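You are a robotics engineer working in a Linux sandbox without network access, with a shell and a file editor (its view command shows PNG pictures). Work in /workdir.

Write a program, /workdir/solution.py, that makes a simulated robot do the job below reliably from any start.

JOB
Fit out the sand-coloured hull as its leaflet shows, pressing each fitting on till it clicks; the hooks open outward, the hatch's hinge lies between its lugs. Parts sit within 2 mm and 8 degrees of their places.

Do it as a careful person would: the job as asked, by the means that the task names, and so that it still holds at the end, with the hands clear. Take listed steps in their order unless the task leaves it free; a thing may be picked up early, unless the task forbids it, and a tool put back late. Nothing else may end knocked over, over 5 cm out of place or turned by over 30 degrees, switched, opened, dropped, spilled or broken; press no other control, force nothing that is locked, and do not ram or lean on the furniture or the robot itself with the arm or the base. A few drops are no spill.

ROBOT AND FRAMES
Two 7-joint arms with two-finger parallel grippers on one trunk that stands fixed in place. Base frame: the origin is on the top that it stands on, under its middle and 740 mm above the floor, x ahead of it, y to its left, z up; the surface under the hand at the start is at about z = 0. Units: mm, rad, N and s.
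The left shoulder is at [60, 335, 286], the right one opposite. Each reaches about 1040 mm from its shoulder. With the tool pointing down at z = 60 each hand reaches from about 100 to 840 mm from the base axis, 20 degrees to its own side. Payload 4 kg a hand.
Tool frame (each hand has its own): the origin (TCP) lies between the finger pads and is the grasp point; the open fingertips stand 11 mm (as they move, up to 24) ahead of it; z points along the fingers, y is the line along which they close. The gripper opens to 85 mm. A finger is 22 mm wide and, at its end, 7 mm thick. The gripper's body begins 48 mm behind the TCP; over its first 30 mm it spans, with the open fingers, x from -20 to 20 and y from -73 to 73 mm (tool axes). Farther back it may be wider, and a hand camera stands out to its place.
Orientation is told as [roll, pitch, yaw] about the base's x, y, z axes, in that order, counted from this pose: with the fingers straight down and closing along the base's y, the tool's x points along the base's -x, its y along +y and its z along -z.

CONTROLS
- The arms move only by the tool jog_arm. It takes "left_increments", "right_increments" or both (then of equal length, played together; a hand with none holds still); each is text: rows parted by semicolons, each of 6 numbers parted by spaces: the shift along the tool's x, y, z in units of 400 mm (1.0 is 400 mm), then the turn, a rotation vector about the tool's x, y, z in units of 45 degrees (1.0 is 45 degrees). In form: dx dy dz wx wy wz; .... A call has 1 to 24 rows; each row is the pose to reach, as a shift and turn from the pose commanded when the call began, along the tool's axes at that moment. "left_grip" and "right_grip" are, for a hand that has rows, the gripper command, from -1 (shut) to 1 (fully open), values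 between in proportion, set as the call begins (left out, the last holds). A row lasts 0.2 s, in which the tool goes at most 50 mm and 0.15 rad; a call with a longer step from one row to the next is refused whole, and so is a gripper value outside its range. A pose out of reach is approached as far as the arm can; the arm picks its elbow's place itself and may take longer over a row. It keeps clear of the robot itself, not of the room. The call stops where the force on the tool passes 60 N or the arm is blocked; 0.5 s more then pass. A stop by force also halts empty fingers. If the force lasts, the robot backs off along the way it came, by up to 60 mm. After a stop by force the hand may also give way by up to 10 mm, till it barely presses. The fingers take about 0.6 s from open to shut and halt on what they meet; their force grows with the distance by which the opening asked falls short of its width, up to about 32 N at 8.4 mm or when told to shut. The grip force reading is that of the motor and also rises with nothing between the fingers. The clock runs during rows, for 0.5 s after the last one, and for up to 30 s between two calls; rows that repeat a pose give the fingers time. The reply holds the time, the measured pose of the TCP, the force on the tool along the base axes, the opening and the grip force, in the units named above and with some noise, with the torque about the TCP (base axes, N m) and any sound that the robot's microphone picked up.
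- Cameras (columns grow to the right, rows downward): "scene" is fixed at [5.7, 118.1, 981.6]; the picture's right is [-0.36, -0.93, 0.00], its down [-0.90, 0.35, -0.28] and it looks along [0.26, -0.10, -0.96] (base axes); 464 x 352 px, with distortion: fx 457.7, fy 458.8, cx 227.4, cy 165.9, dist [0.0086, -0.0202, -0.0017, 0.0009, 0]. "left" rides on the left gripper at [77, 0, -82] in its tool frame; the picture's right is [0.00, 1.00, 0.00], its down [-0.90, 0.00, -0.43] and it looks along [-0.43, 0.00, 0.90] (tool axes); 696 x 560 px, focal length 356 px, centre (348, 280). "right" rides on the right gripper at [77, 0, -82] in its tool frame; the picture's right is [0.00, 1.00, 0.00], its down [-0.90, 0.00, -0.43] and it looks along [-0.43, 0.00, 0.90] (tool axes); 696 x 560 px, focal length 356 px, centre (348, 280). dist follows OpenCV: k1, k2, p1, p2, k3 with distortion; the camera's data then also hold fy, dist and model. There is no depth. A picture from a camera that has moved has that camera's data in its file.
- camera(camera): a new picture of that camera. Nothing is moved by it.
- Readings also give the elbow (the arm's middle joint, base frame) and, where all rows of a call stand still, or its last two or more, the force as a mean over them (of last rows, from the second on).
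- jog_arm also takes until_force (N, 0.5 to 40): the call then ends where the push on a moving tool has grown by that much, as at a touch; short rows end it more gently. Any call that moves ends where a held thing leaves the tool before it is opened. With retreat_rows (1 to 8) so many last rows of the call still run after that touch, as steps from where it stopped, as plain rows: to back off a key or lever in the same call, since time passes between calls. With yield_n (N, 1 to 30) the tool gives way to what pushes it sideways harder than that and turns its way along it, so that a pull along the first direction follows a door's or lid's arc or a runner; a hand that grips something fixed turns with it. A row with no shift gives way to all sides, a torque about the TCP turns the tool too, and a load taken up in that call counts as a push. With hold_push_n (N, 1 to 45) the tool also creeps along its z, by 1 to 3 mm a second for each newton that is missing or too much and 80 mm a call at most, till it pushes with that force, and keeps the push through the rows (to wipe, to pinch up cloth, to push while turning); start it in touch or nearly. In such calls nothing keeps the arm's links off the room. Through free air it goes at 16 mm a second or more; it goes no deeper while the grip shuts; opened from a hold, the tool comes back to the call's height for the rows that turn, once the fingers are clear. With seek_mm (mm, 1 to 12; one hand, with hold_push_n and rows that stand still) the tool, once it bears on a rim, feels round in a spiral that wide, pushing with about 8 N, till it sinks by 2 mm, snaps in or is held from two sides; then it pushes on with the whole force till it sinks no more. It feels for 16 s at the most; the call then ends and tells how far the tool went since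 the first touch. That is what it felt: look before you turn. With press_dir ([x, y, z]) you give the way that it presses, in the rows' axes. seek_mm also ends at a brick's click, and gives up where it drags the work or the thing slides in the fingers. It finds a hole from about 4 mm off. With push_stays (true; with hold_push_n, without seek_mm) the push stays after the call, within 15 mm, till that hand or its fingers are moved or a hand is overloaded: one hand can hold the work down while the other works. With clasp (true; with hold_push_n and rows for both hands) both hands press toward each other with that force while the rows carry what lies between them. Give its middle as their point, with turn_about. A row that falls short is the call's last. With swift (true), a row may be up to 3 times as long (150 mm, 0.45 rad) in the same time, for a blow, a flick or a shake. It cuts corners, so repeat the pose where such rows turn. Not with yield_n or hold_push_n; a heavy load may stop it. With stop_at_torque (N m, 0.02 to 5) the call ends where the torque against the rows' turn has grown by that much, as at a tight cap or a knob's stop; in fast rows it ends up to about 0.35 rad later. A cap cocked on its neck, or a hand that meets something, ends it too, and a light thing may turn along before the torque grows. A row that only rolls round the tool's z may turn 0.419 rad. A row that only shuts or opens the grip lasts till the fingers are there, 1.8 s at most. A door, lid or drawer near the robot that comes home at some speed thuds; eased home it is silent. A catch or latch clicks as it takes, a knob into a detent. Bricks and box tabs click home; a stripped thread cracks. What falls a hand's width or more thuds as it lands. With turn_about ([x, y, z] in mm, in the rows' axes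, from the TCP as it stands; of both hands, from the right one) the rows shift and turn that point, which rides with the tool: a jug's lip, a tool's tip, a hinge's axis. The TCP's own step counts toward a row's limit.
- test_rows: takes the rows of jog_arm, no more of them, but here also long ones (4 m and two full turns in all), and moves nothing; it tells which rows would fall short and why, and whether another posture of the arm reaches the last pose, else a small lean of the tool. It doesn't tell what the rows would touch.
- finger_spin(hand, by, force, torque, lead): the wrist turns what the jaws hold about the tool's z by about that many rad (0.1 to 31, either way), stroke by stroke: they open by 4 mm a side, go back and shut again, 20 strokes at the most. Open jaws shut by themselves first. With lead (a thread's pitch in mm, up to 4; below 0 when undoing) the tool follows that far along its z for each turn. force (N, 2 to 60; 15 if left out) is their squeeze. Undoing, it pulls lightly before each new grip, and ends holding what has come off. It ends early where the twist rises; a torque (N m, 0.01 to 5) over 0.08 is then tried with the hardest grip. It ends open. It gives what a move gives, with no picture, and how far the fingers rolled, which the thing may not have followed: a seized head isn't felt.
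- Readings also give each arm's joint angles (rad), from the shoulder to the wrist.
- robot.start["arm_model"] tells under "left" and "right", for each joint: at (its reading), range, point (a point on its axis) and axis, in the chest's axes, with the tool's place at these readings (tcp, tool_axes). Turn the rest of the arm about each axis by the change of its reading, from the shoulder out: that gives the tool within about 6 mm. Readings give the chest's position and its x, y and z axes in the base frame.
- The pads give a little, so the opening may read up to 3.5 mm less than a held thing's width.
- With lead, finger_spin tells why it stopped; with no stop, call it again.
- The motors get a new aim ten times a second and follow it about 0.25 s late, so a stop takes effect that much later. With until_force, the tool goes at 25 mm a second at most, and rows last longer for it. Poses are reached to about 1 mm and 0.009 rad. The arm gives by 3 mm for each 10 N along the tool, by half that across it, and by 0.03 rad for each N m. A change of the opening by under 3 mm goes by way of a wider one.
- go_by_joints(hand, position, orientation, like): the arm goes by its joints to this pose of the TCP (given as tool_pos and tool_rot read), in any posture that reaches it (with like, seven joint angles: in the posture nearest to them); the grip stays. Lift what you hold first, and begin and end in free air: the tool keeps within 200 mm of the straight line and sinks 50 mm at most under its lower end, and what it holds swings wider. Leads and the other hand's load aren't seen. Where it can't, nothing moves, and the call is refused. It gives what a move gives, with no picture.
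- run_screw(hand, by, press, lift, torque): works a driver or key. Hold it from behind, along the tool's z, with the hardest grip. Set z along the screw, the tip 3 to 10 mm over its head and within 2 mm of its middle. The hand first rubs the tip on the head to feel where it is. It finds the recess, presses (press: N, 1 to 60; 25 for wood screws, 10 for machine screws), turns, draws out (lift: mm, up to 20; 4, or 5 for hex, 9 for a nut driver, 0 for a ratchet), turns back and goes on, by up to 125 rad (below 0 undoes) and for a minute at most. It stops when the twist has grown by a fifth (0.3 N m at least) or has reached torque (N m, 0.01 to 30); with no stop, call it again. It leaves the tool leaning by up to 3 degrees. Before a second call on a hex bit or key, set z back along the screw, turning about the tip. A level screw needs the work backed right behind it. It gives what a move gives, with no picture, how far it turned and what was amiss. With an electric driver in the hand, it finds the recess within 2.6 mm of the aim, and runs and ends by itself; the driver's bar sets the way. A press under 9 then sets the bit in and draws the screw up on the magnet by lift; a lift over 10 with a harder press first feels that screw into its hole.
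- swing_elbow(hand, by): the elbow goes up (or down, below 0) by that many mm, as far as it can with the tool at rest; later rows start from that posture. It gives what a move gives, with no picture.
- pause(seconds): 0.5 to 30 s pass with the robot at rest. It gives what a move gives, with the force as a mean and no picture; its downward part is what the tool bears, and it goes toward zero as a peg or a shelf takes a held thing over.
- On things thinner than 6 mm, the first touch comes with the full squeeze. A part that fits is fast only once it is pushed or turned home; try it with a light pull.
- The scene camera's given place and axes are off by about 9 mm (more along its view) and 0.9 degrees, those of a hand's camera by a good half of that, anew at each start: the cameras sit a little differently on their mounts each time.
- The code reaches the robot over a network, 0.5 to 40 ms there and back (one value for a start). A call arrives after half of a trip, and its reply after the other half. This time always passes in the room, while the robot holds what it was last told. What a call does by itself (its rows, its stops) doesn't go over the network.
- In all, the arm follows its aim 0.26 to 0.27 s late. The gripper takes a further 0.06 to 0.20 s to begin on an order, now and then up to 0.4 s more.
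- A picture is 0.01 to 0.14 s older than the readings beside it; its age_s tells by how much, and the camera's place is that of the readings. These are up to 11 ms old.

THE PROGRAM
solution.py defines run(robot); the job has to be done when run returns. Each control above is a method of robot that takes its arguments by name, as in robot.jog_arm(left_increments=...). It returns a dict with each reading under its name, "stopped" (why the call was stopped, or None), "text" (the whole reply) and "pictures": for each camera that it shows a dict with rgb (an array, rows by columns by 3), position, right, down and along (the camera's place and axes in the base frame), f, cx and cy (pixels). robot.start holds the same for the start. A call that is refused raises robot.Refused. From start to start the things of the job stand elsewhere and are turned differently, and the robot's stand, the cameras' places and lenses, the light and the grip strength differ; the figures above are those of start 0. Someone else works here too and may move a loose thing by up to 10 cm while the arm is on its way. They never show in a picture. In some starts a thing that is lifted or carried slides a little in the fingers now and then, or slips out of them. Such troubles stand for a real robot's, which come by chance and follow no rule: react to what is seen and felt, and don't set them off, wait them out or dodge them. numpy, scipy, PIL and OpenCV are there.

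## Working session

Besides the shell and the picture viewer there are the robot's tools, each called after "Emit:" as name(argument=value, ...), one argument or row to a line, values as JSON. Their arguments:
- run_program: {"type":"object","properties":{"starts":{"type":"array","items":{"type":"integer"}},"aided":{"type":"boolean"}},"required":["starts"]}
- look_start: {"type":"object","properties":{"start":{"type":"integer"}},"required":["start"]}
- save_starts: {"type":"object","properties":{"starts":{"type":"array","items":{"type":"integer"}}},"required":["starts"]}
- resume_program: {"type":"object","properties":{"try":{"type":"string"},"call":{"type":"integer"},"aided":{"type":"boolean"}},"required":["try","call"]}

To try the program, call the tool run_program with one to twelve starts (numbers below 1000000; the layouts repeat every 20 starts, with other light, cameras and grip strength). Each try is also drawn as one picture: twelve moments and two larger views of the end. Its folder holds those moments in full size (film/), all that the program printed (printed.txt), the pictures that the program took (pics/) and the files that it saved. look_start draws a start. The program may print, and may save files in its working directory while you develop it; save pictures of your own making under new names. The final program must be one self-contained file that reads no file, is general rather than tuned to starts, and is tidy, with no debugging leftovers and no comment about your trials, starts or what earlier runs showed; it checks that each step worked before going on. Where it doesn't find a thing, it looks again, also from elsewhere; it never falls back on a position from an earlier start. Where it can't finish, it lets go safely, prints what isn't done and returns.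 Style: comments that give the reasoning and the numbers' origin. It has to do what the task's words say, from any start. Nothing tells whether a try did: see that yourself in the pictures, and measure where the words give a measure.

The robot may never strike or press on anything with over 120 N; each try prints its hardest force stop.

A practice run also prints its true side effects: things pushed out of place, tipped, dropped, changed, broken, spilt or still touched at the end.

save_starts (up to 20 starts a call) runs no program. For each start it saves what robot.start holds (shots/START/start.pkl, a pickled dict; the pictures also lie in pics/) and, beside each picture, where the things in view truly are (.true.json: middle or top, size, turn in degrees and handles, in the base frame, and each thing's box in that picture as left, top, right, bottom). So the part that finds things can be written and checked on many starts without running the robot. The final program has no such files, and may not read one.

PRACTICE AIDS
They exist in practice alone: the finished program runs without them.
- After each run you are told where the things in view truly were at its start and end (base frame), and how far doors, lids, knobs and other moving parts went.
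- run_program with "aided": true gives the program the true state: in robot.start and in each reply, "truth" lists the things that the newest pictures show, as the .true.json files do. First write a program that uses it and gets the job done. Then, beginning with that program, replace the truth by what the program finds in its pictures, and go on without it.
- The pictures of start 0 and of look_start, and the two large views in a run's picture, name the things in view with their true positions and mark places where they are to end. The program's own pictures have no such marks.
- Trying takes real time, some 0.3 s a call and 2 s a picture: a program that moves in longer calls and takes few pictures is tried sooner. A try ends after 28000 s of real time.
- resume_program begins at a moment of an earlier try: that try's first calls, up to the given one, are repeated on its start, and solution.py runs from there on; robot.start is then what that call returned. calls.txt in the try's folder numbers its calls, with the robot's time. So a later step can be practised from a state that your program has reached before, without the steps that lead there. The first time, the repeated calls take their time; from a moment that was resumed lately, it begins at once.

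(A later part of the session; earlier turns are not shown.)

```bash
cd /workdir; ls; wc -l src/*; cat build.sh ed.py
```

```text
ba.py
build.sh
dev.py
dims.py
e1.py
e2.py
e3.py
e4.py
ed.py
eng.py
harness.py
hullfit.py
kin.py
lib0.py
m1.py
m2.py
mont.py
only_survey.py
ortho.py
pics
prog.py
runs
shots
solution.py
src
start0
t1.py
t2.py
t3.py
t4.py
t5.py
t6.py
t7.py
t8.py
v
  193 src/a_geometry.py
  175 src/b_models.py
  405 src/c_vision.py
  247 src/d_arm.py
  146 src/e_plan.py
  514 src/f_job.py
 1680 total
#!/bin/bash
# build.sh [harness files...]: concatenates the program (and dev harness) into solution.py
cat src/[a-f]_*.py > prog.py
cat prog.py "$@" > solution.py
def sub(f,a,b,n=1):
    f={'A':'src/a_geometry.py','B':'src/b_models.py','C':'src/c_vision.py','D':'src/d_arm.py','E':'src/e_plan.py','F':'src/f_job.py'}.get(f,f)
    s=open(f).read();assert s.count(a)>=1,(f,a);assert n==0 or s.count(a)==1,('many',f,a);open(f,'w').write(s.replace(a,b))
def between(f,a,b,new):
    """replace from the start of a up to (not including) b"""
    f={'A':'src/a_geometry.py','B':'src/b_models.py','C':'src/c_vision.py','D':'src/d_arm.py','E':'src/e_plan.py','F':'src/f_job.py'}.get(f,f)
    s=open(f).read();i=s.index(a);j=s.index(b,i) if b else len(s);open(f,'w').write(s[:i]+new+s[j:])
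```

```bash
cd /workdir; cat src/a_geometry* src/b_models*
```

```text
"""Fit out the sand-coloured hull as its leaflet shows.

Everything is modelled as a few convex solids.  The same solids are matched to
the hand cameras' pictures to find poses, and are kept clear of when grasps and
paths are planned.  Each fitting goes round one loop until it is seen on its
place and was heard to click: look, pick up, measure it in the fingers, press
it on, look again.  A fitting that lies badly, was moved or fell is simply met
again by the next look.

Units are mm, rad, N and s.  A pose is a 4 x 4 matrix.
"""
import contextlib
import functools
import itertools
import re
from dataclasses import dataclass

import cv2
import numpy as np
from scipy import ndimage
from scipy.spatial import ConvexHull
from scipy.spatial.transform import Rotation

# ------------------------------------------------------------------- geometry

X, Y, Z = np.eye(3)
DEG = np.pi / 180
norm = np.linalg.norm
inverse = np.linalg.inv


def unit(v):
    return v / (norm(v, axis=-1, keepdims=True) + 1e-12)


def ramp(value, zero, one):
    """A soft threshold: 0 at `zero`, rising to 1 at `one`."""
    return np.clip((value - zero) / (one - zero), 0, 1)


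def turn(vector):
    return Rotation.from_rotvec(vector).as_matrix()


def frame(position=(0, 0, 0), axes=np.eye(3)):
    pose = np.eye(4)
    pose[:3, :3], pose[:3, 3] = axes, position
    return pose


def apply(pose, points):
    return np.asarray(points, float) @ pose[:3, :3].T + pose[:3, 3]


def nudged(pose, step):
    """The pose shifted by step[:3] and turned about its own origin by step[3:]."""
    return frame(pose[:3, 3] + step[:3], turn(step[3:]) @ pose[:3, :3])


def difference(pose, origin):
    """The step that `nudged` needs to get from `origin` to `pose`."""
    spin = Rotation.from_matrix(pose[:3, :3] @ origin[:3, :3].T).as_rotvec()
    return np.r_[pose[:3, 3] - origin[:3, 3], spin]


def aligned(a, b):
    """The smallest rotation that lays direction a on direction b."""
    return Rotation.align_vectors([b], [a])[0].as_matrix()


def grid(*axes):
    return np.stack(np.meshgrid(*axes, indexing="ij"), -1).reshape(-1, len(axes)).astype(float)


def box(x0, x1, y0, y1, z0, z1):
    return grid([x0, x1], [y0, y1], [z0, z1])


def block(x, y, half_x, half_y, z0, z1):
    return box(x - half_x, x + half_x, y - half_y, y + half_y, z0, z1)


def filled(corners, step):
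    """Points that fill the bounding box of some corners, at most `step` apart."""
    spans = zip(corners.min(0), corners.max(0))
    return grid(*[np.linspace(a, b, int(np.ceil((b - a) / step)) + 1) for a, b in spans])


def prism(x0, x1, profile):
    """A (y, z) profile drawn out along x."""
    return np.array([[x, y, z] for x in (x0, x1) for y, z in profile], float)


def turned(x, y, *rings):
    """An upright round body from (radius, height) rings."""
    a = np.arange(32) * np.pi / 16
    return np.vstack([np.c_[x + r * np.cos(a), y + r * np.sin(a), np.full(32, z)] for r, z in rings])


class Solid:
    """A convex piece of something, with its colour."""

    def __init__(self, colour, corners, planes=None):
        if planes is None:
            planes = np.unique(ConvexHull(corners).equations.round(6), axis=0)
        self.colour, self.corners, self.planes = colour, corners, planes
        self.low, self.high = corners.min(0), corners.max(0)
        self.ball = (*(self.low + self.high) / 2, norm(self.high - self.low) / 2)

    def moved(self, pose):
        normals = self.planes[:, :3] @ pose[:3, :3].T
        planes = np.c_[normals, self.planes[:, 3] - normals @ pose[:3, 3]]
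        return Solid(self.colour, apply(pose, self.corners), planes)

    def distance(self, points):
        """Signed distance; beside an edge it comes out a little short, the safe side."""
        return (points @ self.planes[:, :3].T + self.planes[:, 3]).max(1)


def cast(solids, eye, rays):
    """How far each unit ray runs from the eye, and which solid it meets (-1: none)."""
    reach, met = np.full(len(rays), np.inf), np.full(len(rays), -1)
    spheres = np.array([solid.ball for solid in solids]) - [*eye, 0]
    tangent = (spheres[:, :3] ** 2).sum(1) - spheres[:, 3] ** 2
    grazed = spheres[:, :3] @ rays.T > np.where(tangent > 0, np.sqrt(abs(tangent)), -np.inf)[:, None]
    for i in np.flatnonzero(grazed.any(1)):  # only rays through a solid's bounding sphere need its planes
        near, planes = np.flatnonzero(grazed[i]), solids[i].planes
        slope = planes[:, :3] @ rays[near].T + 1e-12
        t = -(planes[:, :3] @ eye + planes[:, 3])[:, None] / slope
        enter, leave = np.where(slope < 0, t, -np.inf).max(0), np.where(slope > 0, t, np.inf).min(0)
        hit = (enter > 0) & (enter < leave) & (enter < reach[near])
        reach[near[hit]], met[near[hit]] = enter[hit], i
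    return reach, met


class Obstacles:
    """Solids to keep clear of."""

    def __init__(self, solids):
        self.solids = solids
        self.low, self.high = np.array([s.low for s in solids]), np.array([s.high for s in solids])

    def gap(self, balls, enough=25.0):
        """The least distance of balls (x, y, z, radius) from the solids, up to `enough`."""
        centres, radii = balls[:, :3], balls[:, 3]
        low, high = (centres - radii[:, None]).min(0), (centres + radii[:, None]).max(0)
        apart = np.maximum(self.low - high, low - self.high).max(1)
        for i in np.argsort(apart):
            if apart[i] >= enough:
                break
            enough = min(enough, (self.solids[i].distance(centres) - radii).min())
        return enough


def balls(points, radius=0.0):
    return np.c_[points, np.broadcast_to(radius, len(points))]


def carried(pose, cloud):
    return np.c_[apply(pose, cloud[:, :3]), cloud[:, 3]]


class Shape:
    """Solids that make up one thing, with points 1 mm apart on their edges.

    Only the edges of `traced` are true enough to measure by; `bulk` just hides
    things and stands in the way.
    """

    def __init__(self, traced, bulk=()):
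        self.solids = [Solid(colour, corners) for colour, corners in (*traced, *bulk)]
        self.corners = np.vstack([s.corners for s in self.solids])
        self.middle = (self.corners.min(0) + self.corners.max(0)) / 2
        self.radius = norm(self.corners - self.middle, axis=1).max()
        rows = []
        for index, (_, corners) in enumerate(traced):
            hull = ConvexHull(corners)
            normals = hull.equations[:, :3]
            for i, j in itertools.product(range(len(normals)), range(3)):
                other = hull.neighbors[i, j]
                if other > i and normals[i] @ normals[other] < 0.9999:
                    a, b = corners[np.delete(hull.simplices[i], j)]
                    count = max(1, round(norm(b - a)))
                    rows += [[*(a + (b - a) * (k + 0.5) / count), *(b - a), *normals[i], *normals[other], index]
                             for k in range(count)]
        rows = np.array(rows).reshape(-1, 13)
        self.spots, self.along, self.face1, self.face2 = np.split(rows[:, :12], 4, axis=1)
        self.owner = rows[:, 12].astype(int)

    def at(self, pose):
        return [solid.moved(pose) for solid in self.solids]


# ------------------------------------------------------- the kit and its bench
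# All sizes are measured on the things themselves, from close pictures.


def hull_shape():
    """The hull on its cradle.  Origin: on the table under its middle; y runs to the box end."""
    traced = [("sand", prism(-42.69, 42.69, [(-130.7, 45.4), (-107.9, 51.5), (132.2, 51.5), (135.4, 45.7)])),
              ("sand", box(-21.74, 21.74, 130, 169.06, 12, 30.7))]  # the deck, and the box's shelf
    bulk = [("dark", box(-42, 42, -146, -128, 12, 42)), ("sand", box(-42, 42, -120, 138, 12, 41)),
            ("sand", box(-42, 42, -153, -145, 12, 20)), ("sand", turned(0, -124.62, (10, 44), (10, 52))),
            ("sand", box(-23, 23, -51, 3, 50, 52.5)), ("sand", turned(0, 57.5, (20, 50), (20, 52.5))),
            ("metal", box(-76, 76, -190, 184, 0, 8))]
    track = [(-148, 22), (-148, 34), (-135, 44), (-100, 58), (100, 58), (132, 44), (145, 34), (145, 22),
             (130, 10), (-130, 10)]
    for s in (-1, 1):
        traced += [("sand", block(16 * s, -160.05, 7.84, 7.84, 14, 32.5))]  # hook socket
        traced += [("sand", block(52 * s, y, 11.32, 6.24, 12, 23.4)) for y in (-161.6, 152.6)]  # flap sockets
        bulk += [("dark", prism(46 * s, 64 * s, track)), ("sand", box(5.2 * s, 9.5 * s, 78, 88, 51, 58)),
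                 ("sand", box(44 * s, 60 * s, -155, -146, 12, 22)), ("sand", box(44 * s, 60 * s, 138, 148, 12, 20)),
                 ("sand", box(25 * s, 38 * s, -152, -144, 20, 36)), ("sand", box(25 * s, 30 * s, 136, 143, 20, 36))]
        bulk += [("white", block(67 * s, y, 4, 15, 8, 16)) for y in (-88, 85)]  # the cradle's stops
        bulk += [("white", block(52 * s, y, 8, 4, 8, 16)) for y in (-173, 171)]
    for x, y, foot, top in ((0, -124.62, 52, 61.6), (0, -38.53, 52.75, 59.6), (0, -10.5, 52.75, 59.6),
                            (0, 57.51, 52.9, 59.65), (11, 157.57, 30.7, 37.5), (-11, 157.57, 30.7, 37.5)):
        traced += [("pin", turned(x, y, (2.9, foot), (2.9, top - 1.6), (1.75, top)))]
    return Shape(traced, bulk)


def hook_shape():
    """Peg, flange, shank and the bend in six pieces; it opens toward +x."""
    solids = [("dark", block(0, 0, 4, 4, 0, 8)), ("red", box(-6, 7.8, -5.85, 5.85, 8, 10.5)),
              ("red", box(-6, 0, -4, 4, 10.5, 27.5))]
    for start in np.linspace(np.pi, -15 * DEG, 7)[:-1]:
        arc = [(r, start - part * 32.5 * DEG) for r in (4.5, 10.5) for part in (0, 0.5, 1)]
        solids += [("red", np.array([[4.5 + r * np.cos(a), y, 27.5 + r * np.sin(a)] for r, a in arc for y in (-4, 4)]))]
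    return Shape(solids)


class Kind:
    """One kind of fitting.  Its origin is under its foot, with z up as it sits on the hull.

    pinches: (closing direction, width, a point for each mm2 midway between the faces gripped)
    stands:  the directions that may point down when it is set on the table
    twins:   how many turns about z leave it looking the same
    flips:   (axis, count) of the turns that leave only its outline much the same
    marks:   what tells those apart: (spot, its normal, step to plain ground, +1 if dark or -1 if plain)
    entry:   how far above its seat it first meets the pin or socket
    """

    def __init__(self, name, colours, shape, pinches, stands, twins, flips, entry, marks=()):
        self.name, self.colours, self.shape, self.pinches = name, colours, shape, pinches
        self.stands, self.entry, self.marks = stands, entry, marks
        self.twins = [frame(axes=turn(Z * 2 * np.pi * i / twins)) for i in range(twins)]
        rolls = [turn(flips[0] * 2 * np.pi * i / flips[1]) for i in range(flips[1])]
        self.flips = [frame(shape.middle - axes @ shape.middle, axes) for axes in rolls]
        self.cloud = balls(shape.spots[::3])

    def lying(self, down):
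        """Its pose on the table with this direction down and its middle over the origin."""
        axes = aligned(down, -Z)
        return frame(-axes @ self.shape.middle * [1, 1, 0] + Z * (self.shape.corners @ unit(down)).max(), axes)


def patch(*bounds):
    return filled(box(*bounds), 1.0)


def across(angles, width, height):
    """Pinches across a round body."""
    return [(turn(Z * a * DEG) @ Y, width, patch(-1.5, 1.5, 0, 0, 0, height) @ turn(Z * a * DEG).T) for a in angles]


def squarely(x, y, z):
    """The three pinches of a block of this size."""
    return [(Y, y, patch(-x / 2, x / 2, 0, 0, 0, z)), (X, x, patch(0, 0, -y / 2, y / 2, 0, z)),
            (Z, z, patch(-x / 2, x / 2, -y / 2, y / 2, z / 2, z / 2))]


def holes(*places):
    return [((x, y, 1.5), -Z, 6.5 * X, 1) for x, y in places]


def straps():
    """The box's two straps run over its lid and end 2 mm short of its underside."""
    spots = [((s * 11, z), s * X, 1 if z > 2 else -1) for s in (-1, 1) for z in (0.8, 6, 12, 20.5)]
    spots += [((x, 22), Z, 1) for x in (-10, -5, 5, 10)] + [((x, 0), -Z, -1) for x in (-9.5, -6, 6, 9.5)]
    return [((x, y, z), normal, 4.5 * Y, dark) for (x, z), normal, dark in spots for y in (-11, 11)]


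ANY_FACE = [-Z, X, -X, Y, -Y, Z]
PLATE = Kind("armour plate", ("green", "dark"), Shape([("green", block(0, 0, 25.9, 21.9, 0, 9))]),
             squarely(52, 44, 9), ANY_FACE, twins=2, flips=(X, 2), entry=8, marks=holes((14, 0), (-14, 0)))
HATCH = Kind("hatch cover", ("green", "dark"),
             Shape([("green", turned(0, 0, (18, 0), (18, 9), (8, 11))), ("green", box(-27.7, -17, -4.7, 4.7, 0.2, 8.8))]),
             across((0, 25, -25, 45, -45), 36, 9) + [(Z, 11, patch(-6, 6, -6, 6, 5.5, 5.5))],
             [-Z, -X, Z], twins=1, flips=(X, 2), entry=8, marks=holes((0, 0)))
WHEEL = Kind("spare wheel", ("green", "dark"),
             Shape([("green", turned(0, 0, (14, 0), (15, 1.2), (15, 12.3), (14.2, 13)))],
                   [("green", turned(0, 0, (4.5, 12), (4.5, 14)))]),
             across(range(0, 180, 30), 30, 13) + [(Z, 14, patch(-3, 3, -3, 3, 7, 7))],
             [-Z, X, Y, Z], twins=12, flips=(X, 2), entry=10, marks=holes((0, 0)))
BOX = Kind("stowage box", ("green", "dark"), Shape([("green", block(0, 0, 10.9, 19.9, 0, 22))]),
           squarely(22, 40, 22), ANY_FACE, twins=2, flips=(Y, 4), entry=8, marks=straps())
HOOK = Kind("tow hook", ("red", "dark"), hook_shape(),
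            [(Y, 8, np.vstack([patch(-6, 0, 0, 0, 12, 31), patch(-2, 11, 0, 0, 32, 37)])),
             (X, 21, patch(4.5, 4.5, -4, 4, 25, 30)), (Z, 38, patch(2, 5, -4, 4, 19, 19))],
            [-Z, -X, Y + 0.07 * Z, -Y + 0.07 * Z],  # on its side, the flange props it up by 4 degrees
            twins=1, flips=(X, 1), entry=9)
FLAP = Kind("mud flap", ("dark",),
            Shape([("dark", block(0, 0, 2.15, 10.9, 7.5, 37)), ("dark", block(0, 0, 2.2, 7.5, 0.2, 7.5))]),
            [(Y, 22, patch(-2, 2, 0, 0, 8, 37)), (X, 4.6, patch(0, 0, -11, 11, 8, 37)),
             (Z, 37, patch(-2, 2, -7, 7, 18.5, 18.5))], [-Z, X, -X], twins=2, flips=(X, 2), entry=8)
KINDS = (PLATE, HATCH, WHEEL, BOX, HOOK, FLAP)

# The leaflet's steps in their order, with each seat in the hull's frame.  The
# quarter turn puts the hatch's hinge toward its lugs and the hooks' mouths outward.
STEPS = [(kind, frame(place, turn(-Z * np.pi / 2))) for kind, place in (
    (PLATE, (0, -24.52, 52)), (HATCH, (0, 57.51, 52)), (WHEEL, (0, -124.62, 52)), (BOX, (0, 157.57, 30)),
    (HOOK, (16, -160.05, 24)), (HOOK, (-16, -160.05, 24)),
    (FLAP, (52, -161.6, 16)), (FLAP, (-52, -161.6, 16)), (FLAP, (52, 152.6, 16)), (FLAP, (-52, 152.6, 16)))]

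HULL = hull_shape()
RACK = Shape([("white", block(0, 0, 23.9, 110, 4.7, 5))],  # its shaded sides look like the table
             [("metal", block(0, 0, 23.8, 109.9, 0, 4.7))] +
             [("white", block(0, y, 11.3, 7.8, 5, 15)) for y in range(-90, 91, 36)])

# Generous bounds, in the hull's frame, of what shares the bench and must be left
# alone: the leaflet leaning back behind the cradle, the other kit's loose wheels,
# the other kit itself, and the wall beyond the box end.
NEIGHBOURS = Shape([], [
    ("any", np.array([[x, y, z] for x, z in ((80, 0), (255, 275), (500, 275), (500, 0)) for y in (-310, 310)], float)),
    ("any", box(-176, 92, -431, -308, 0, 24)), ("any", box(130, 500, -900, -300, 0, 300)),
    ("any", box(-250, 500, -900, -450, 0, 170)), ("any", box(-900, 600, 380, 500, 0, 1500))])

# In the base frame: the table top, the trunk with its foot plate, and the arms' columns.  The table is
# set a little low, since the fingertips must come right down to it for a flap that lies flat.
TABLE = Solid("table", box(-300, 1000, -900, 1000, -50, -0.8))
TRUNK = [Solid("any", turned(0, 0, (47, 0), (47, 1000))), Solid("any", box(0, 66, -28, 28, 70, 110))]
COLUMNS = {hand: Solid("any", turned(60, y, (58, 0), (58, 330))) for hand, y in (("left", 330), ("right", -330))}


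def tip_lead(opening):
    """How far the fingertips stand ahead of the TCP; the linkage swings them forward as it shuts."""
    return np.interp(opening, [0, 13, 30, 51, 68, 85], [24.1, 24.1, 23.6, 20.8, 16.8, 11])


def finger_solids(opening):
    """What the hand's own camera sees of it, in the tool frame."""
    half, tip = opening / 2, tip_lead(opening)
    solids = [box(-22, 22, -45, 45, -100, -47)]
    for s in (-1, 1):
        solids += [box(-11, 11, s * half, s * (half + 7), tip - 38, tip),
                   box(-8, 8, s * (half + 7), s * (half + 14), tip - 45, tip - 6),
                   np.vstack([box(-19, 19, s * half, s * (half + 32), tip - 55, tip - 39),
                              box(-19, 19, s * 8, s * (half + 36), -70, -60)])]
    return [Solid("finger", corners) for corners in solids]


# The hand as balls, in the tool frame.  One finger is given from its pad's face and tip.
FINGER = np.vstack([balls(grid(np.linspace(-11, 11, 7), [0, 7], [0, -3.5, -7, -11, -16, -22, -29, -37])),
                    balls(grid(np.linspace(-11, 11, 7), [3.5], [0])),
                    balls(grid([-7, -2.3, 2.3, 7], [13], [-6.5, -11, -16, -22, -29, -37])),
                    balls(grid([-11, 0, 11], [8, 16, 25], [-49, -60]), 8)])
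PALM = np.vstack([balls(grid([0], np.linspace(-52, 52, 7), [-69, -85]), 22),  # the body
                  balls(grid([0], [0], [-105, -135]), 46),
                  balls(grid([70, 81, 92], [-7, 7], [-91, -110]), 11),  # the camera
                  balls(grid([-43], [-12, 12], [-96, -112]), 15),
                  balls(grid([60], [-36, 0, 36], [-155]), 28)])  # the wrist's module


def hand_cloud(opening):
    finger = FINGER + [0, opening / 2, tip_lead(opening), 0]
    return np.vstack([finger, finger * [1, -1, 1, 1], PALM])
```

```bash
cd /workdir; cat src/c_vision*
```

```text
# --------------------------------------------------------------------- vision

TABLE_TINT = np.float32([0.84, 1, 1.12])  # the table's blue beside a neutral white
BLUR = 0.3  # pixels by which a soft lens lets the bright side of an edge eat into the dark one

# Which colours a known solid may show, so that they are no sign of a loose fitting.
SHOWS = {"green": ("green", "dark"), "dark": ("dark",), "red": ("red",), "sand": ("sand", "dark"), "pin": ("dark",),
         "white": ("white",), "metal": ("white",), "table": (), "finger": ("dark", "green"),
         "any": ("green", "dark", "red", "white", "sand")}


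def contrast(colour, r, g, b):
    """Measures of which one falls by about one from a paint to what usually lies behind it."""
    redness = (r - g) / (r + g + b + 0.2)
    if colour in ("green", "dark"):
        return np.array([-np.log(b + 0.05), -6 * redness])  # against the table, against shaded sand
    if colour == "red":
        return np.array([3 * redness])
    return np.array([(r - b) * (-3 if colour == "pin" else 3)])


def sample(image, pixels):
    """Interpolated values at (..., 2) pixels; zero outside the picture."""
    rows = np.float32(pixels).reshape(-1, 2)
    rows = np.vstack([rows, np.zeros((1024 - len(rows) % 1024, 2), np.float32)]).reshape(-1, 1024, 2)
    values = cv2.remap(image, rows, None, cv2.INTER_LINEAR).reshape(-1, *image.shape[2:])
    return values[:pixels.size // 2].reshape(pixels.shape[:-1] + image.shape[2:])


class Camera:
    """What is known of one hand camera: its given place on the tool, its mounting error, its white balance."""

    def __init__(self):
        self.given, self.mount, self.tint, self.calibrated = None, np.eye(4), TABLE_TINT, False

    def balanced(self, rgb):
        """The picture scaled so that the table has its true tint and a brightness of one."""
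        pixels = rgb[::4, ::4].reshape(-1, 3) + 1
        bright = pixels[pixels[:, 1] > 0.55 * np.percentile(pixels[:, 1], 90)]
        blueness = bright[:, 2] / bright[:, 0]
        table = np.median(bright[blueness > 0.93 * np.percentile(blueness, 95)], 0)
        if table[2] > 1.15 * table[0]:  # else no table is in view, and the last tint holds
            self.tint = table / table[1]
        return rgb * np.float32(TABLE_TINT / self.tint / table[1])


class View:
    """One picture: where it was taken from, and how well each pixel matches each colour."""

    def __init__(self, picture, camera, tool, opening):
        # A picture's own place and the tool's reading scatter apart by half a millimetre.  Going by
        # the tool alone keeps what is seen in the same frame as what the arm is told.
        if camera.given is None:
            axes = Rotation.from_matrix(np.c_[picture["right"], picture["down"], picture["along"]]).as_matrix()
            camera.given = inverse(tool) @ frame(picture["position"], axes)
        self.camera, self.given = camera, tool @ camera.given
        self.focal, self.centre = picture["f"], np.array([picture["cx"], picture["cy"]])
        self.fingers = [solid.moved(tool) for solid in finger_solids(opening)]
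        self.image = cv2.GaussianBlur(camera.balanced(np.float32(picture["rgb"])), (0, 0), 0.7)
        r, g, b = cv2.split(self.image)
        light = (r + g + b) / 3
        redder, bluer = (r - g) / (light + 0.06), (b - g) / (light + 0.06)
        warm = redder - bluer
        # Thresholds lie midway between the kit's paints and the table, lit or in shade.
        red = ramp(redder, 0.35, 0.55)
        green = ramp(bluer, -0.1, -0.2) * ramp(redder, 0.02, -0.06)
        sand = ramp(warm, 0.17, 0.3) * ramp(redder, 0, 0.06) * (1 - red)
        dark = ramp(light + abs(warm), 0.66, 0.5) * (1 - np.maximum.reduce([red, green, sand]))
        white = ramp(light, 0.6, 0.75) * ramp(abs(warm - 0.04), 0.2, 0.12)
        table = ramp(warm, -0.14, -0.2) * ramp(light, 0.45, 0.6)
        self.colour = dict(red=red, green=green, sand=sand, dark=dark, white=white, table=table)
        self.likeness = functools.cache(lambda colours, maps=self.colour: np.minimum(sum(maps[c] for c in colours), 1))

    @property
    def pose(self):
        return self.given @ self.camera.mount

    @property
    def eye(self):
        return self.pose[:3, 3]

    def project(self, points):
        local = apply(inverse(self.pose), points)
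        return local[..., :2] / np.maximum(local[..., 2:], 1) * self.focal + self.centre

    def rays(self, pixels):
        return unit(np.c_[(pixels - self.centre) / self.focal, np.ones(len(pixels))]) @ self.pose[:3, :3].T

    def shows(self, pixels, margin=3):
        size = np.array(self.image.shape[1::-1])
        return ((pixels >= margin) & (pixels < size - 1 - margin)).all(-1)


def outline(shape, pose, view, others):
    """The visible points of a thing's outline, with their pixels, outward normals and colours."""
    sight = shape.spots - apply(inverse(pose), view.eye)
    rim = np.flatnonzero((sight * shape.face1).sum(1) * (sight * shape.face2).sum(1) < 0)
    rim = rim[view.shows(view.project(apply(pose, shape.spots[rim])), 6)]
    points = apply(pose, shape.spots[rim])
    pixels, depth = view.project(points), norm(sight[rim], axis=1)
    normals = np.cross(sight[rim], shape.along[rim])
    normals *= np.sign((normals * (shape.face1 + shape.face2)[rim]).sum(1))[:, None]
    normals = unit((normals @ pose[:3, :3].T @ view.pose[:3, :3])[:, :2])
    # An edge counts if its own colour lies just inside it, and another one behind it just outside.
    solids = shape.at(pose) + others + view.fingers
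    colours = np.array([s.colour for s in solids] + ["none"])
    own = colours[shape.owner[rim]]
    probes = pixels + normals * np.array([-2, -0.4, 0.4, 2])[:, None, None]
    reach, met = (a.reshape(4, -1) for a in cast(solids, view.eye, view.rays(probes.reshape(-1, 2))))
    inside = (colours[met] == own) & (met < len(shape.solids))
    outside = (colours[met] != own) & (colours[met] != "finger") & ((reach > depth - 2) | (own == "pin"))
    keep = inside[:2].all(0) & outside[2:].all(0)
    return points[keep], pixels[keep], normals[keep], own[keep]


def edge_offsets(view, pixels, normals, colours, reach):
    """How far along each normal the picture's edge lies, in pixels; NaN where there is none."""
    steps = np.arange(-reach - 2.5, reach + 2.6, 0.5)
    line = pixels[:, None] + normals[:, None] * steps[:, None]
    profile = sample(view.image, line)
    leaving = np.zeros((len(line), len(steps) - 8))
    for colour in set(colours):
        these = colours == colour
        level = contrast(colour, *np.moveaxis(profile[these], 2, 0))
        inside = 1 if colour == "pin" else sample(view.likeness(SHOWS[colour]), line[these, :-8])
        leaving[these] = np.minimum((level[..., :-8] - level[..., 8:]).max(0), 1) * np.sqrt(inside)
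    slope = norm(profile[:, 6:-2] - profile[:, 2:-6], axis=2)
    before, here, after, leaving = slope[:, :-2], slope[:, 1:-1], slope[:, 2:], leaving[:, 1:-1]
    # The steepest place of a change from the thing's colour to another, the nearer the better.
    merit = ((here >= before) & (here > after) & (leaving > 0.2)) * np.sqrt(here) * leaving
    best = (merit * np.exp(-(steps[5:-5] / reach) ** 2)).argmax(1)
    a, b, c, merit = (v[np.arange(len(best)), best] for v in (before, here, after, merit))
    return np.where(merit > 0, steps[5:-5][best] + 0.25 * (a - c) / np.minimum(a - 2 * b + c, -1e-9), np.nan)


def freedom(shift, spin, axes=np.eye(3), pivot=np.zeros(3)):
    """A pose's likely errors as columns: mm along, and degrees about, axes through a pivot beside its origin."""
    modes = np.kron(np.eye(2), axes) * np.r_[np.broadcast_to(shift, 3), np.broadcast_to(spin, 3) * DEG]
    modes[:3, 3:] = np.cross(pivot, modes[3:, 3:].T).T
    return modes


def refine(shape, prior, modes, views, others, reaches=(6, 4, 3, 2), calibrate=None):
    """Lay a shape's outline on the pictures' edges.

    The pose may leave `prior` along the columns of `modes`; the mount of the camera
    `calibrate` is fitted with it.  Returns the pose and the share of the visible
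    outline that then lies on an edge.
    """
    pose, count = prior, modes.shape[1]
    mount_modes = freedom(6, 0.6)  # as the robot's data sheet gives the mounting error
    state = np.zeros(count + 7)  # the pose, the mount, and how far blur shifts all edges outward
    if calibrate:
        state[count:-1] = np.linalg.solve(mount_modes, difference(calibrate.mount, np.eye(4)))
    for reach in reaches:
        slopes, offsets = [np.zeros((0, len(state)))], [np.zeros(0)]
        for view in views:
            points, pixels, normals, colours = outline(shape, pose, view, others)
            if len(points):
                # How each edge point moves along its normal, in pixels, as the thing or the camera moves.
                axes, sight = view.pose[:3, :3], points - view.eye
                tilt = -((pixels - view.centre) * normals).sum(1) / view.focal
                push = np.c_[normals, tilt] @ axes.T * (view.focal / (sight @ axes[:, 2]))[:, None]
                by_thing = np.c_[push, np.cross(points - pose[:3, 3], push)] @ modes
                by_mount = -np.c_[push @ axes, np.cross(sight, push) @ axes] @ mount_modes
                by_blur = np.where(colours == "pin", -BLUR, BLUR)  # pins are the dark side of the hull's edges
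                slopes.append(np.c_[by_thing, by_mount * (view.camera is calibrate), by_blur])
                offsets.append(edge_offsets(view, pixels, normals, colours, reach) - by_blur * state[-1])
        slopes, offsets = np.vstack(slopes), np.concatenate(offsets)
        expected, found = len(offsets), np.isfinite(offsets)
        slopes, offsets = slopes[found], offsets[found]
        step = np.zeros(len(state))
        for scale in (reach / 2, reach / 3, reach / 4, reach / 4):
            # Stray edges lose their weight.  Neighbours err alike, so each counts as good to a pixel only.
            weighted = slopes.T / (1 + ((offsets - slopes @ step) / scale) ** 2)
            step = np.linalg.solve(weighted @ slopes + np.eye(len(state)), weighted @ offsets - state)
        state += step
        pose = nudged(prior, modes @ state[:count])
        if calibrate:
            calibrate.mount = nudged(np.eye(4), mount_modes @ state[count:-1])
    return pose, (abs(offsets - slopes @ step) < 1).sum() / (expected + 10)


class Evidence:
    """What a view shows beyond the things already known."""

    def __init__(self, view, known):
        self.view = view
        height, width = view.image.shape[:2]
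        rows, columns = np.arange(1, height, 3), np.arange(1, width, 3)
        self.rays = view.rays(grid(rows, columns)[:, ::-1]).reshape(len(rows), len(columns), 3)
        self.reach = np.full((height, width), 5000, np.float32)
        self.fresh = {colour: view.colour[colour].copy() for colour in SHOWS["any"]}
        self.explain(known + view.fingers)

    def explain(self, solids):
        """Take these solids as known from now on."""
        def spread(values):  # to full size, and 3 px wider for the models' errors
            small = cv2.dilate(np.float32(values).reshape(self.rays.shape[:2]), np.ones((3, 3)))
            return cv2.resize(small, self.reach.shape[::-1], interpolation=cv2.INTER_NEAREST)

        reach, met = cast(solids, self.view.eye, self.rays.reshape(-1, 3))
        self.reach = np.minimum(self.reach, -spread(-np.minimum(reach, 5000)))
        self.votes = functools.cache(self.count)
        for colour, fresh in self.fresh.items():
            fresh *= 1 - spread(np.array([colour in SHOWS[s.colour] for s in solids] + [False])[met])

    def count(self, colours):
        """Per pixel: +1 for these colours unexplained, -1 for other colours, 0 if it cannot be told."""
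        return np.minimum(sum(self.fresh[c] for c in colours), 1) - (1 - self.view.likeness(colours))

    def read(self, image, points, slack=4):
        """An image's values at some points, zero where they are hidden."""
        pixels = self.view.project(points)
        return sample(image, pixels) * (sample(self.reach, pixels) > norm(points - self.view.eye, axis=-1) - slack)


def find_slab(evidence, colour, size, height, area, before=None):
    """The pose of a level rectangle of one colour and the share of it seen, from a plan of the area.

    A pose known `before` stands unless another one explains clearly more.
    """
    cell = 3.0
    xs, ys, offsets = np.arange(*area[0], cell), np.arange(*area[1], cell), np.arange(-55, 56) * cell

    def votes(points):
        return np.float32(np.clip(sum(e.read(e.votes((colour,)), points) for e in evidence), -1, 1))

    def stencil(angle):  # the rectangle counts for the colour, a rim round it against
        beyond = (abs(grid(offsets, offsets) @ turn(Z * angle)[:2, :2]) - np.array(size) / 2).max(1)
        return np.float32(((beyond < 0) - 0.5 * ((beyond > 0) & (beyond < 8))) / (beyond < 0).sum())

    plan, options = votes(grid(xs, ys, [height])).reshape(len(xs), -1), []
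    for angle in np.arange(-90, 90, 3) * DEG:
        score = cv2.filter2D(plan, -1, stencil(angle).reshape(len(offsets), -1), borderType=cv2.BORDER_CONSTANT)
        i, j = np.unravel_index(score.argmax(), score.shape)
        options.append((frame((xs[i], ys[j], 0), turn(Z * angle)), score[i, j]))
    best = max(options, key=lambda option: option[1])
    if before is not None:
        seen = votes(apply(before, grid(offsets, offsets, [height]))) @ stencil(0)
        if seen > -0.2 and best[1] < max(seen + 0.1, 0.45):
            return before, 1.0
    return best


def sightings(evidence, area):
    """Places over the area where the views agree on a fitting's colours, the plainest first."""
    cell = 3.0  # below the flap's thickness, so that none slips between the cells
    axes = [np.arange(*area[0], cell), np.arange(*area[1], cell), np.arange(2, 90, cell)]
    points = grid(*axes)
    yes, no, left = np.zeros(len(points)), np.zeros(len(points)), np.arange(len(points))
    for e in evidence:
        vote = e.read(e.votes(("green", "red", "dark")), points[left])
        yes[left] += vote > 0.4
        no[left] += vote < -0.6
        left = left[no[left] < 2]
    taken = (yes >= 2 + 2 * no) & (no < 2)
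    density = ndimage.gaussian_filter(np.float32(taken).reshape([len(a) for a in axes]), 5 / cell, mode="constant")
    peaks = np.flatnonzero((density == ndimage.maximum_filter(density, 7)) & (density > 0.08))
    places = []
    for peak in peaks[np.argsort(-density.ravel()[peaks])]:
        lump = points[taken]
        place = points[peak]
        for _ in range(3):  # slide to the middle of the lump
            place = lump[norm(lump - place, axis=1) < 20].mean(0)
        places.append(place)
    return places


def apart(turns, axes, others):
    """The angles between one orientation of a fitting and others, if some turns of it count as the same."""
    traces = [((axes @ same[:3, :3]) * others).sum((-2, -1)) for same in turns]
    return np.arccos(np.clip((np.max(traces, 0) - 1) / 2, -1, 1))


def lookalikes(kind):
    return [flip @ twin for flip in kind.flips for twin in kind.twins]


@functools.cache
def orientations(kind):
    """Outlines a fitting may have: each face, edge or corner of a cube down, turned in steps of 15 degrees."""
    kept, same = np.eye(3)[None], lookalikes(kind)
    for down in sorted(grid(*[[-1, 0, 1]] * 3), key=norm)[1:]:
        for yaw in np.arange(0, 360, 15) * DEG:
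            axes = turn(Z * yaw) @ aligned(unit(down), -Z)
            if apart(same, axes, kept).min() > 10 * DEG:
                kept = np.vstack([kept, axes[None]])
    return kept


def guesses(kind, place, evidence):
    """Rough poses near a place, best first, each with the area (mm2) that its silhouettes explain."""
    shape, axes = kind.shape, orientations(kind)
    cell = (shape.radius + 1) / 16  # each silhouette is drawn on 33 x 33 cells
    shifts = grid(*[np.arange(-12, 12.1, 2)] * 3)
    play = int(21 / cell) + 1  # the longest of these shifts, in cells
    span = np.arange(-16 - play, 17 + play) * cell
    score = np.zeros((len(axes), len(shifts)), np.float32)
    for e in evidence:
        sight = place - e.view.eye
        basis = aligned(Z, unit(sight))
        patch = e.read(e.votes(kind.colours), place + grid(span, span) @ basis[:, :2].T, shape.radius)
        windows = np.lib.stride_tricks.sliding_window_view(np.float32(patch).reshape(len(span), -1), (33, 33))
        drawn = np.zeros((len(axes), 33, 33), np.uint8)
        for solid in shape.solids:
            local = (solid.corners - shape.middle) @ axes.swapaxes(1, 2) @ basis
            flat = local[..., 1::-1] / (1 + local[..., 2:] / norm(sight)) / cell + 16
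            for canvas, corners in zip(drawn, np.ascontiguousarray(flat * 16, np.int32)):
                cv2.fillConvexPoly(canvas, cv2.convexHull(corners), 1, shift=4)
        overlap = np.float32(drawn).reshape(len(axes), -1) @ windows.reshape(-1, 33 * 33).T
        i, j = np.rint(shifts @ basis[:, :2] / cell).astype(int).T + play
        score += overlap[:, i * (2 * play + 1) + j] * cell ** 2
    score *= np.where(abs(axes[:, 2]).max(1) > 0.99, 1, 0.93)[:, None]  # things mostly lie on a face
    best, poses = score.max(1), []
    while len(poses) < 5 and best.max() > max(0.8 * score.max(), 0):
        i = best.argmax()
        poses.append((best[i], frame(place + shifts[score[i].argmax()] - axes[i] @ shape.middle, axes[i])))
        best[apart(lookalikes(kind), axes[i], axes) < 28 * DEG] = 0
    return poses


def covered(kind, pose, view, others):
    """The pixels, one to a square millimetre, at which a fitting should be in sight."""
    middle = apply(pose, kind.shape.middle)
    span = np.arange(-kind.shape.radius, kind.shape.radius)
    points = middle + grid(span, span) @ aligned(Z, unit(middle - view.eye))[:, :2].T
    met = cast(kind.shape.at(pose) + others + view.fingers, view.eye, unit(points - view.eye))[1]
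    pixels = view.project(points[(met >= 0) & (met < len(kind.shape.solids))])
    return pixels[view.shows(pixels)]


def agreement(kind, pose, views, others):
    """The share of a fitting's place that shows its colours; a glimpse of it counts for little."""
    like = np.concatenate([sample(v.likeness(kind.colours), covered(kind, pose, v, others)) for v in views])
    return (like.sum() + 50) / (len(like) + 50)


def markings(kind, pose, views, others):
    """From -1 to 1: how well the holes and straps that should be in sight agree with the pictures."""
    if not kind.marks:
        return 0
    spots, normals, steps, dark = (np.array(column, float) for column in zip(*kind.marks))
    points = apply(pose, [spots, spots + steps, spots - steps])
    total, weight = 0, 0.5
    for view in views:
        sight, pixels = points - view.eye, view.project(points)
        reach = cast(others + view.fingers, view.eye, unit(sight).reshape(-1, 3))[0].reshape(3, -1)
        facing = -(unit(sight[0]) * (normals @ pose[:3, :3].T)).sum(1)
        trust = np.maximum(facing - 0.2, 0) * (view.shows(pixels) & (reach > norm(sight, axis=2))).all(0)
        mark, *ground = sample(view.image, pixels)[..., 1]
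        total += trust @ (dark * (2 * ramp(mark / (np.min(ground, 0) + 0.01), 0.97, 0.75) - 1))
        weight += trust.sum()
    return total / weight


def settled(kind, pose):
    """The pose in which a fitting lies squarely on the table, if it nearly does; else None."""
    down = min(kind.stands, key=lambda direction: pose[2, :3] @ direction)
    lying, middle = kind.lying(down), apply(pose, kind.shape.middle)
    if pose[2, :3] @ unit(down) > -np.cos(15 * DEG) or abs(middle[2] - apply(lying, kind.shape.middle)[2]) > 3:
        return None
    return frame(middle * [1, 1, 0], aligned(pose[:3, :3] @ down, -Z) @ pose[:3, :3] @ lying[:3, :3].T) @ lying


def recognise(kinds, place, evidence, others):
    """The (kind, pose) that best explains what the views show at a place, or None."""
    near = place + grid(*[[-4, 0, 4]] * 3)
    evidence = [e for e in evidence if e.read(e.votes(("green", "red", "dark")), near).max() > 0.4]
    evidence = sorted(evidence, key=lambda e: norm(e.view.eye - place))[:4]
    views = [e.view for e in evidence]
    if len(views) < 2:
        return None
    share = {c: np.mean([e.read(e.fresh[c], near) for e in evidence]) for c in ("green", "red", "dark")}
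    shown = {c for c in share if share[c] > 0.12 * sum(share.values())}
    rough = [(area, kind, pose) for kind in kinds
             if kind.colours[0] in shown or kind is WHEEL and "dark" in shown  # its tyre may be all that shows
             for area, pose in guesses(kind, place, evidence)]
    supports = Obstacles([solid for solid in others if solid.colour != "any"] + [TABLE])

    def tried(kind, pose, shift, spin, reaches):
        """(merit, kind, pose): the area explained, the more the better its edges and marks agree."""
        modes = freedom(shift, spin, pivot=pose[:3, :3] @ kind.shape.middle)
        pose, matched = refine(kind.shape, pose, modes, views, others, reaches)
        votes = np.concatenate([sample(e.votes(kind.colours), covered(kind, pose, e.view, others)) for e in evidence])
        if matched < 0.35 or votes.sum() < 0.4 * len(votes) or supports.gap(carried(pose, kind.cloud)) > 5:
            return 0, kind, pose
        return votes.sum() * (0.5 + matched) * (1 + 0.25 * markings(kind, pose, views, others)), kind, pose

    def best(options):
        return max(options, key=lambda option: option[0], default=(0, None, None))

    options = [tried(kind, pose, 4, 10, (8, 6, 4, 3, 2)) for area, kind, pose in rough
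               if area > 0.7 * max(r[0] for r in rough)]
    merit, kind, pose = best(options)
    if merit == 0:
        return None
    for flip in kind.flips:
        # A thing is far likelier to lie squarely than a little askew, and upright than on its back.
        options.append(tried(kind, pose @ flip, 1.5, 4, (4, 3, 2)))
        square = settled(kind, options[-1][2])
        if square is not None:
            merit, _, square = tried(kind, square, (1.5, 1.5, 0.1), (0.1, 0.1, 4), (4, 3, 2))
            options.append((merit * (1.12 + 0.03 * square[2, 2]), kind, square))
    return best(options)[1:]
```

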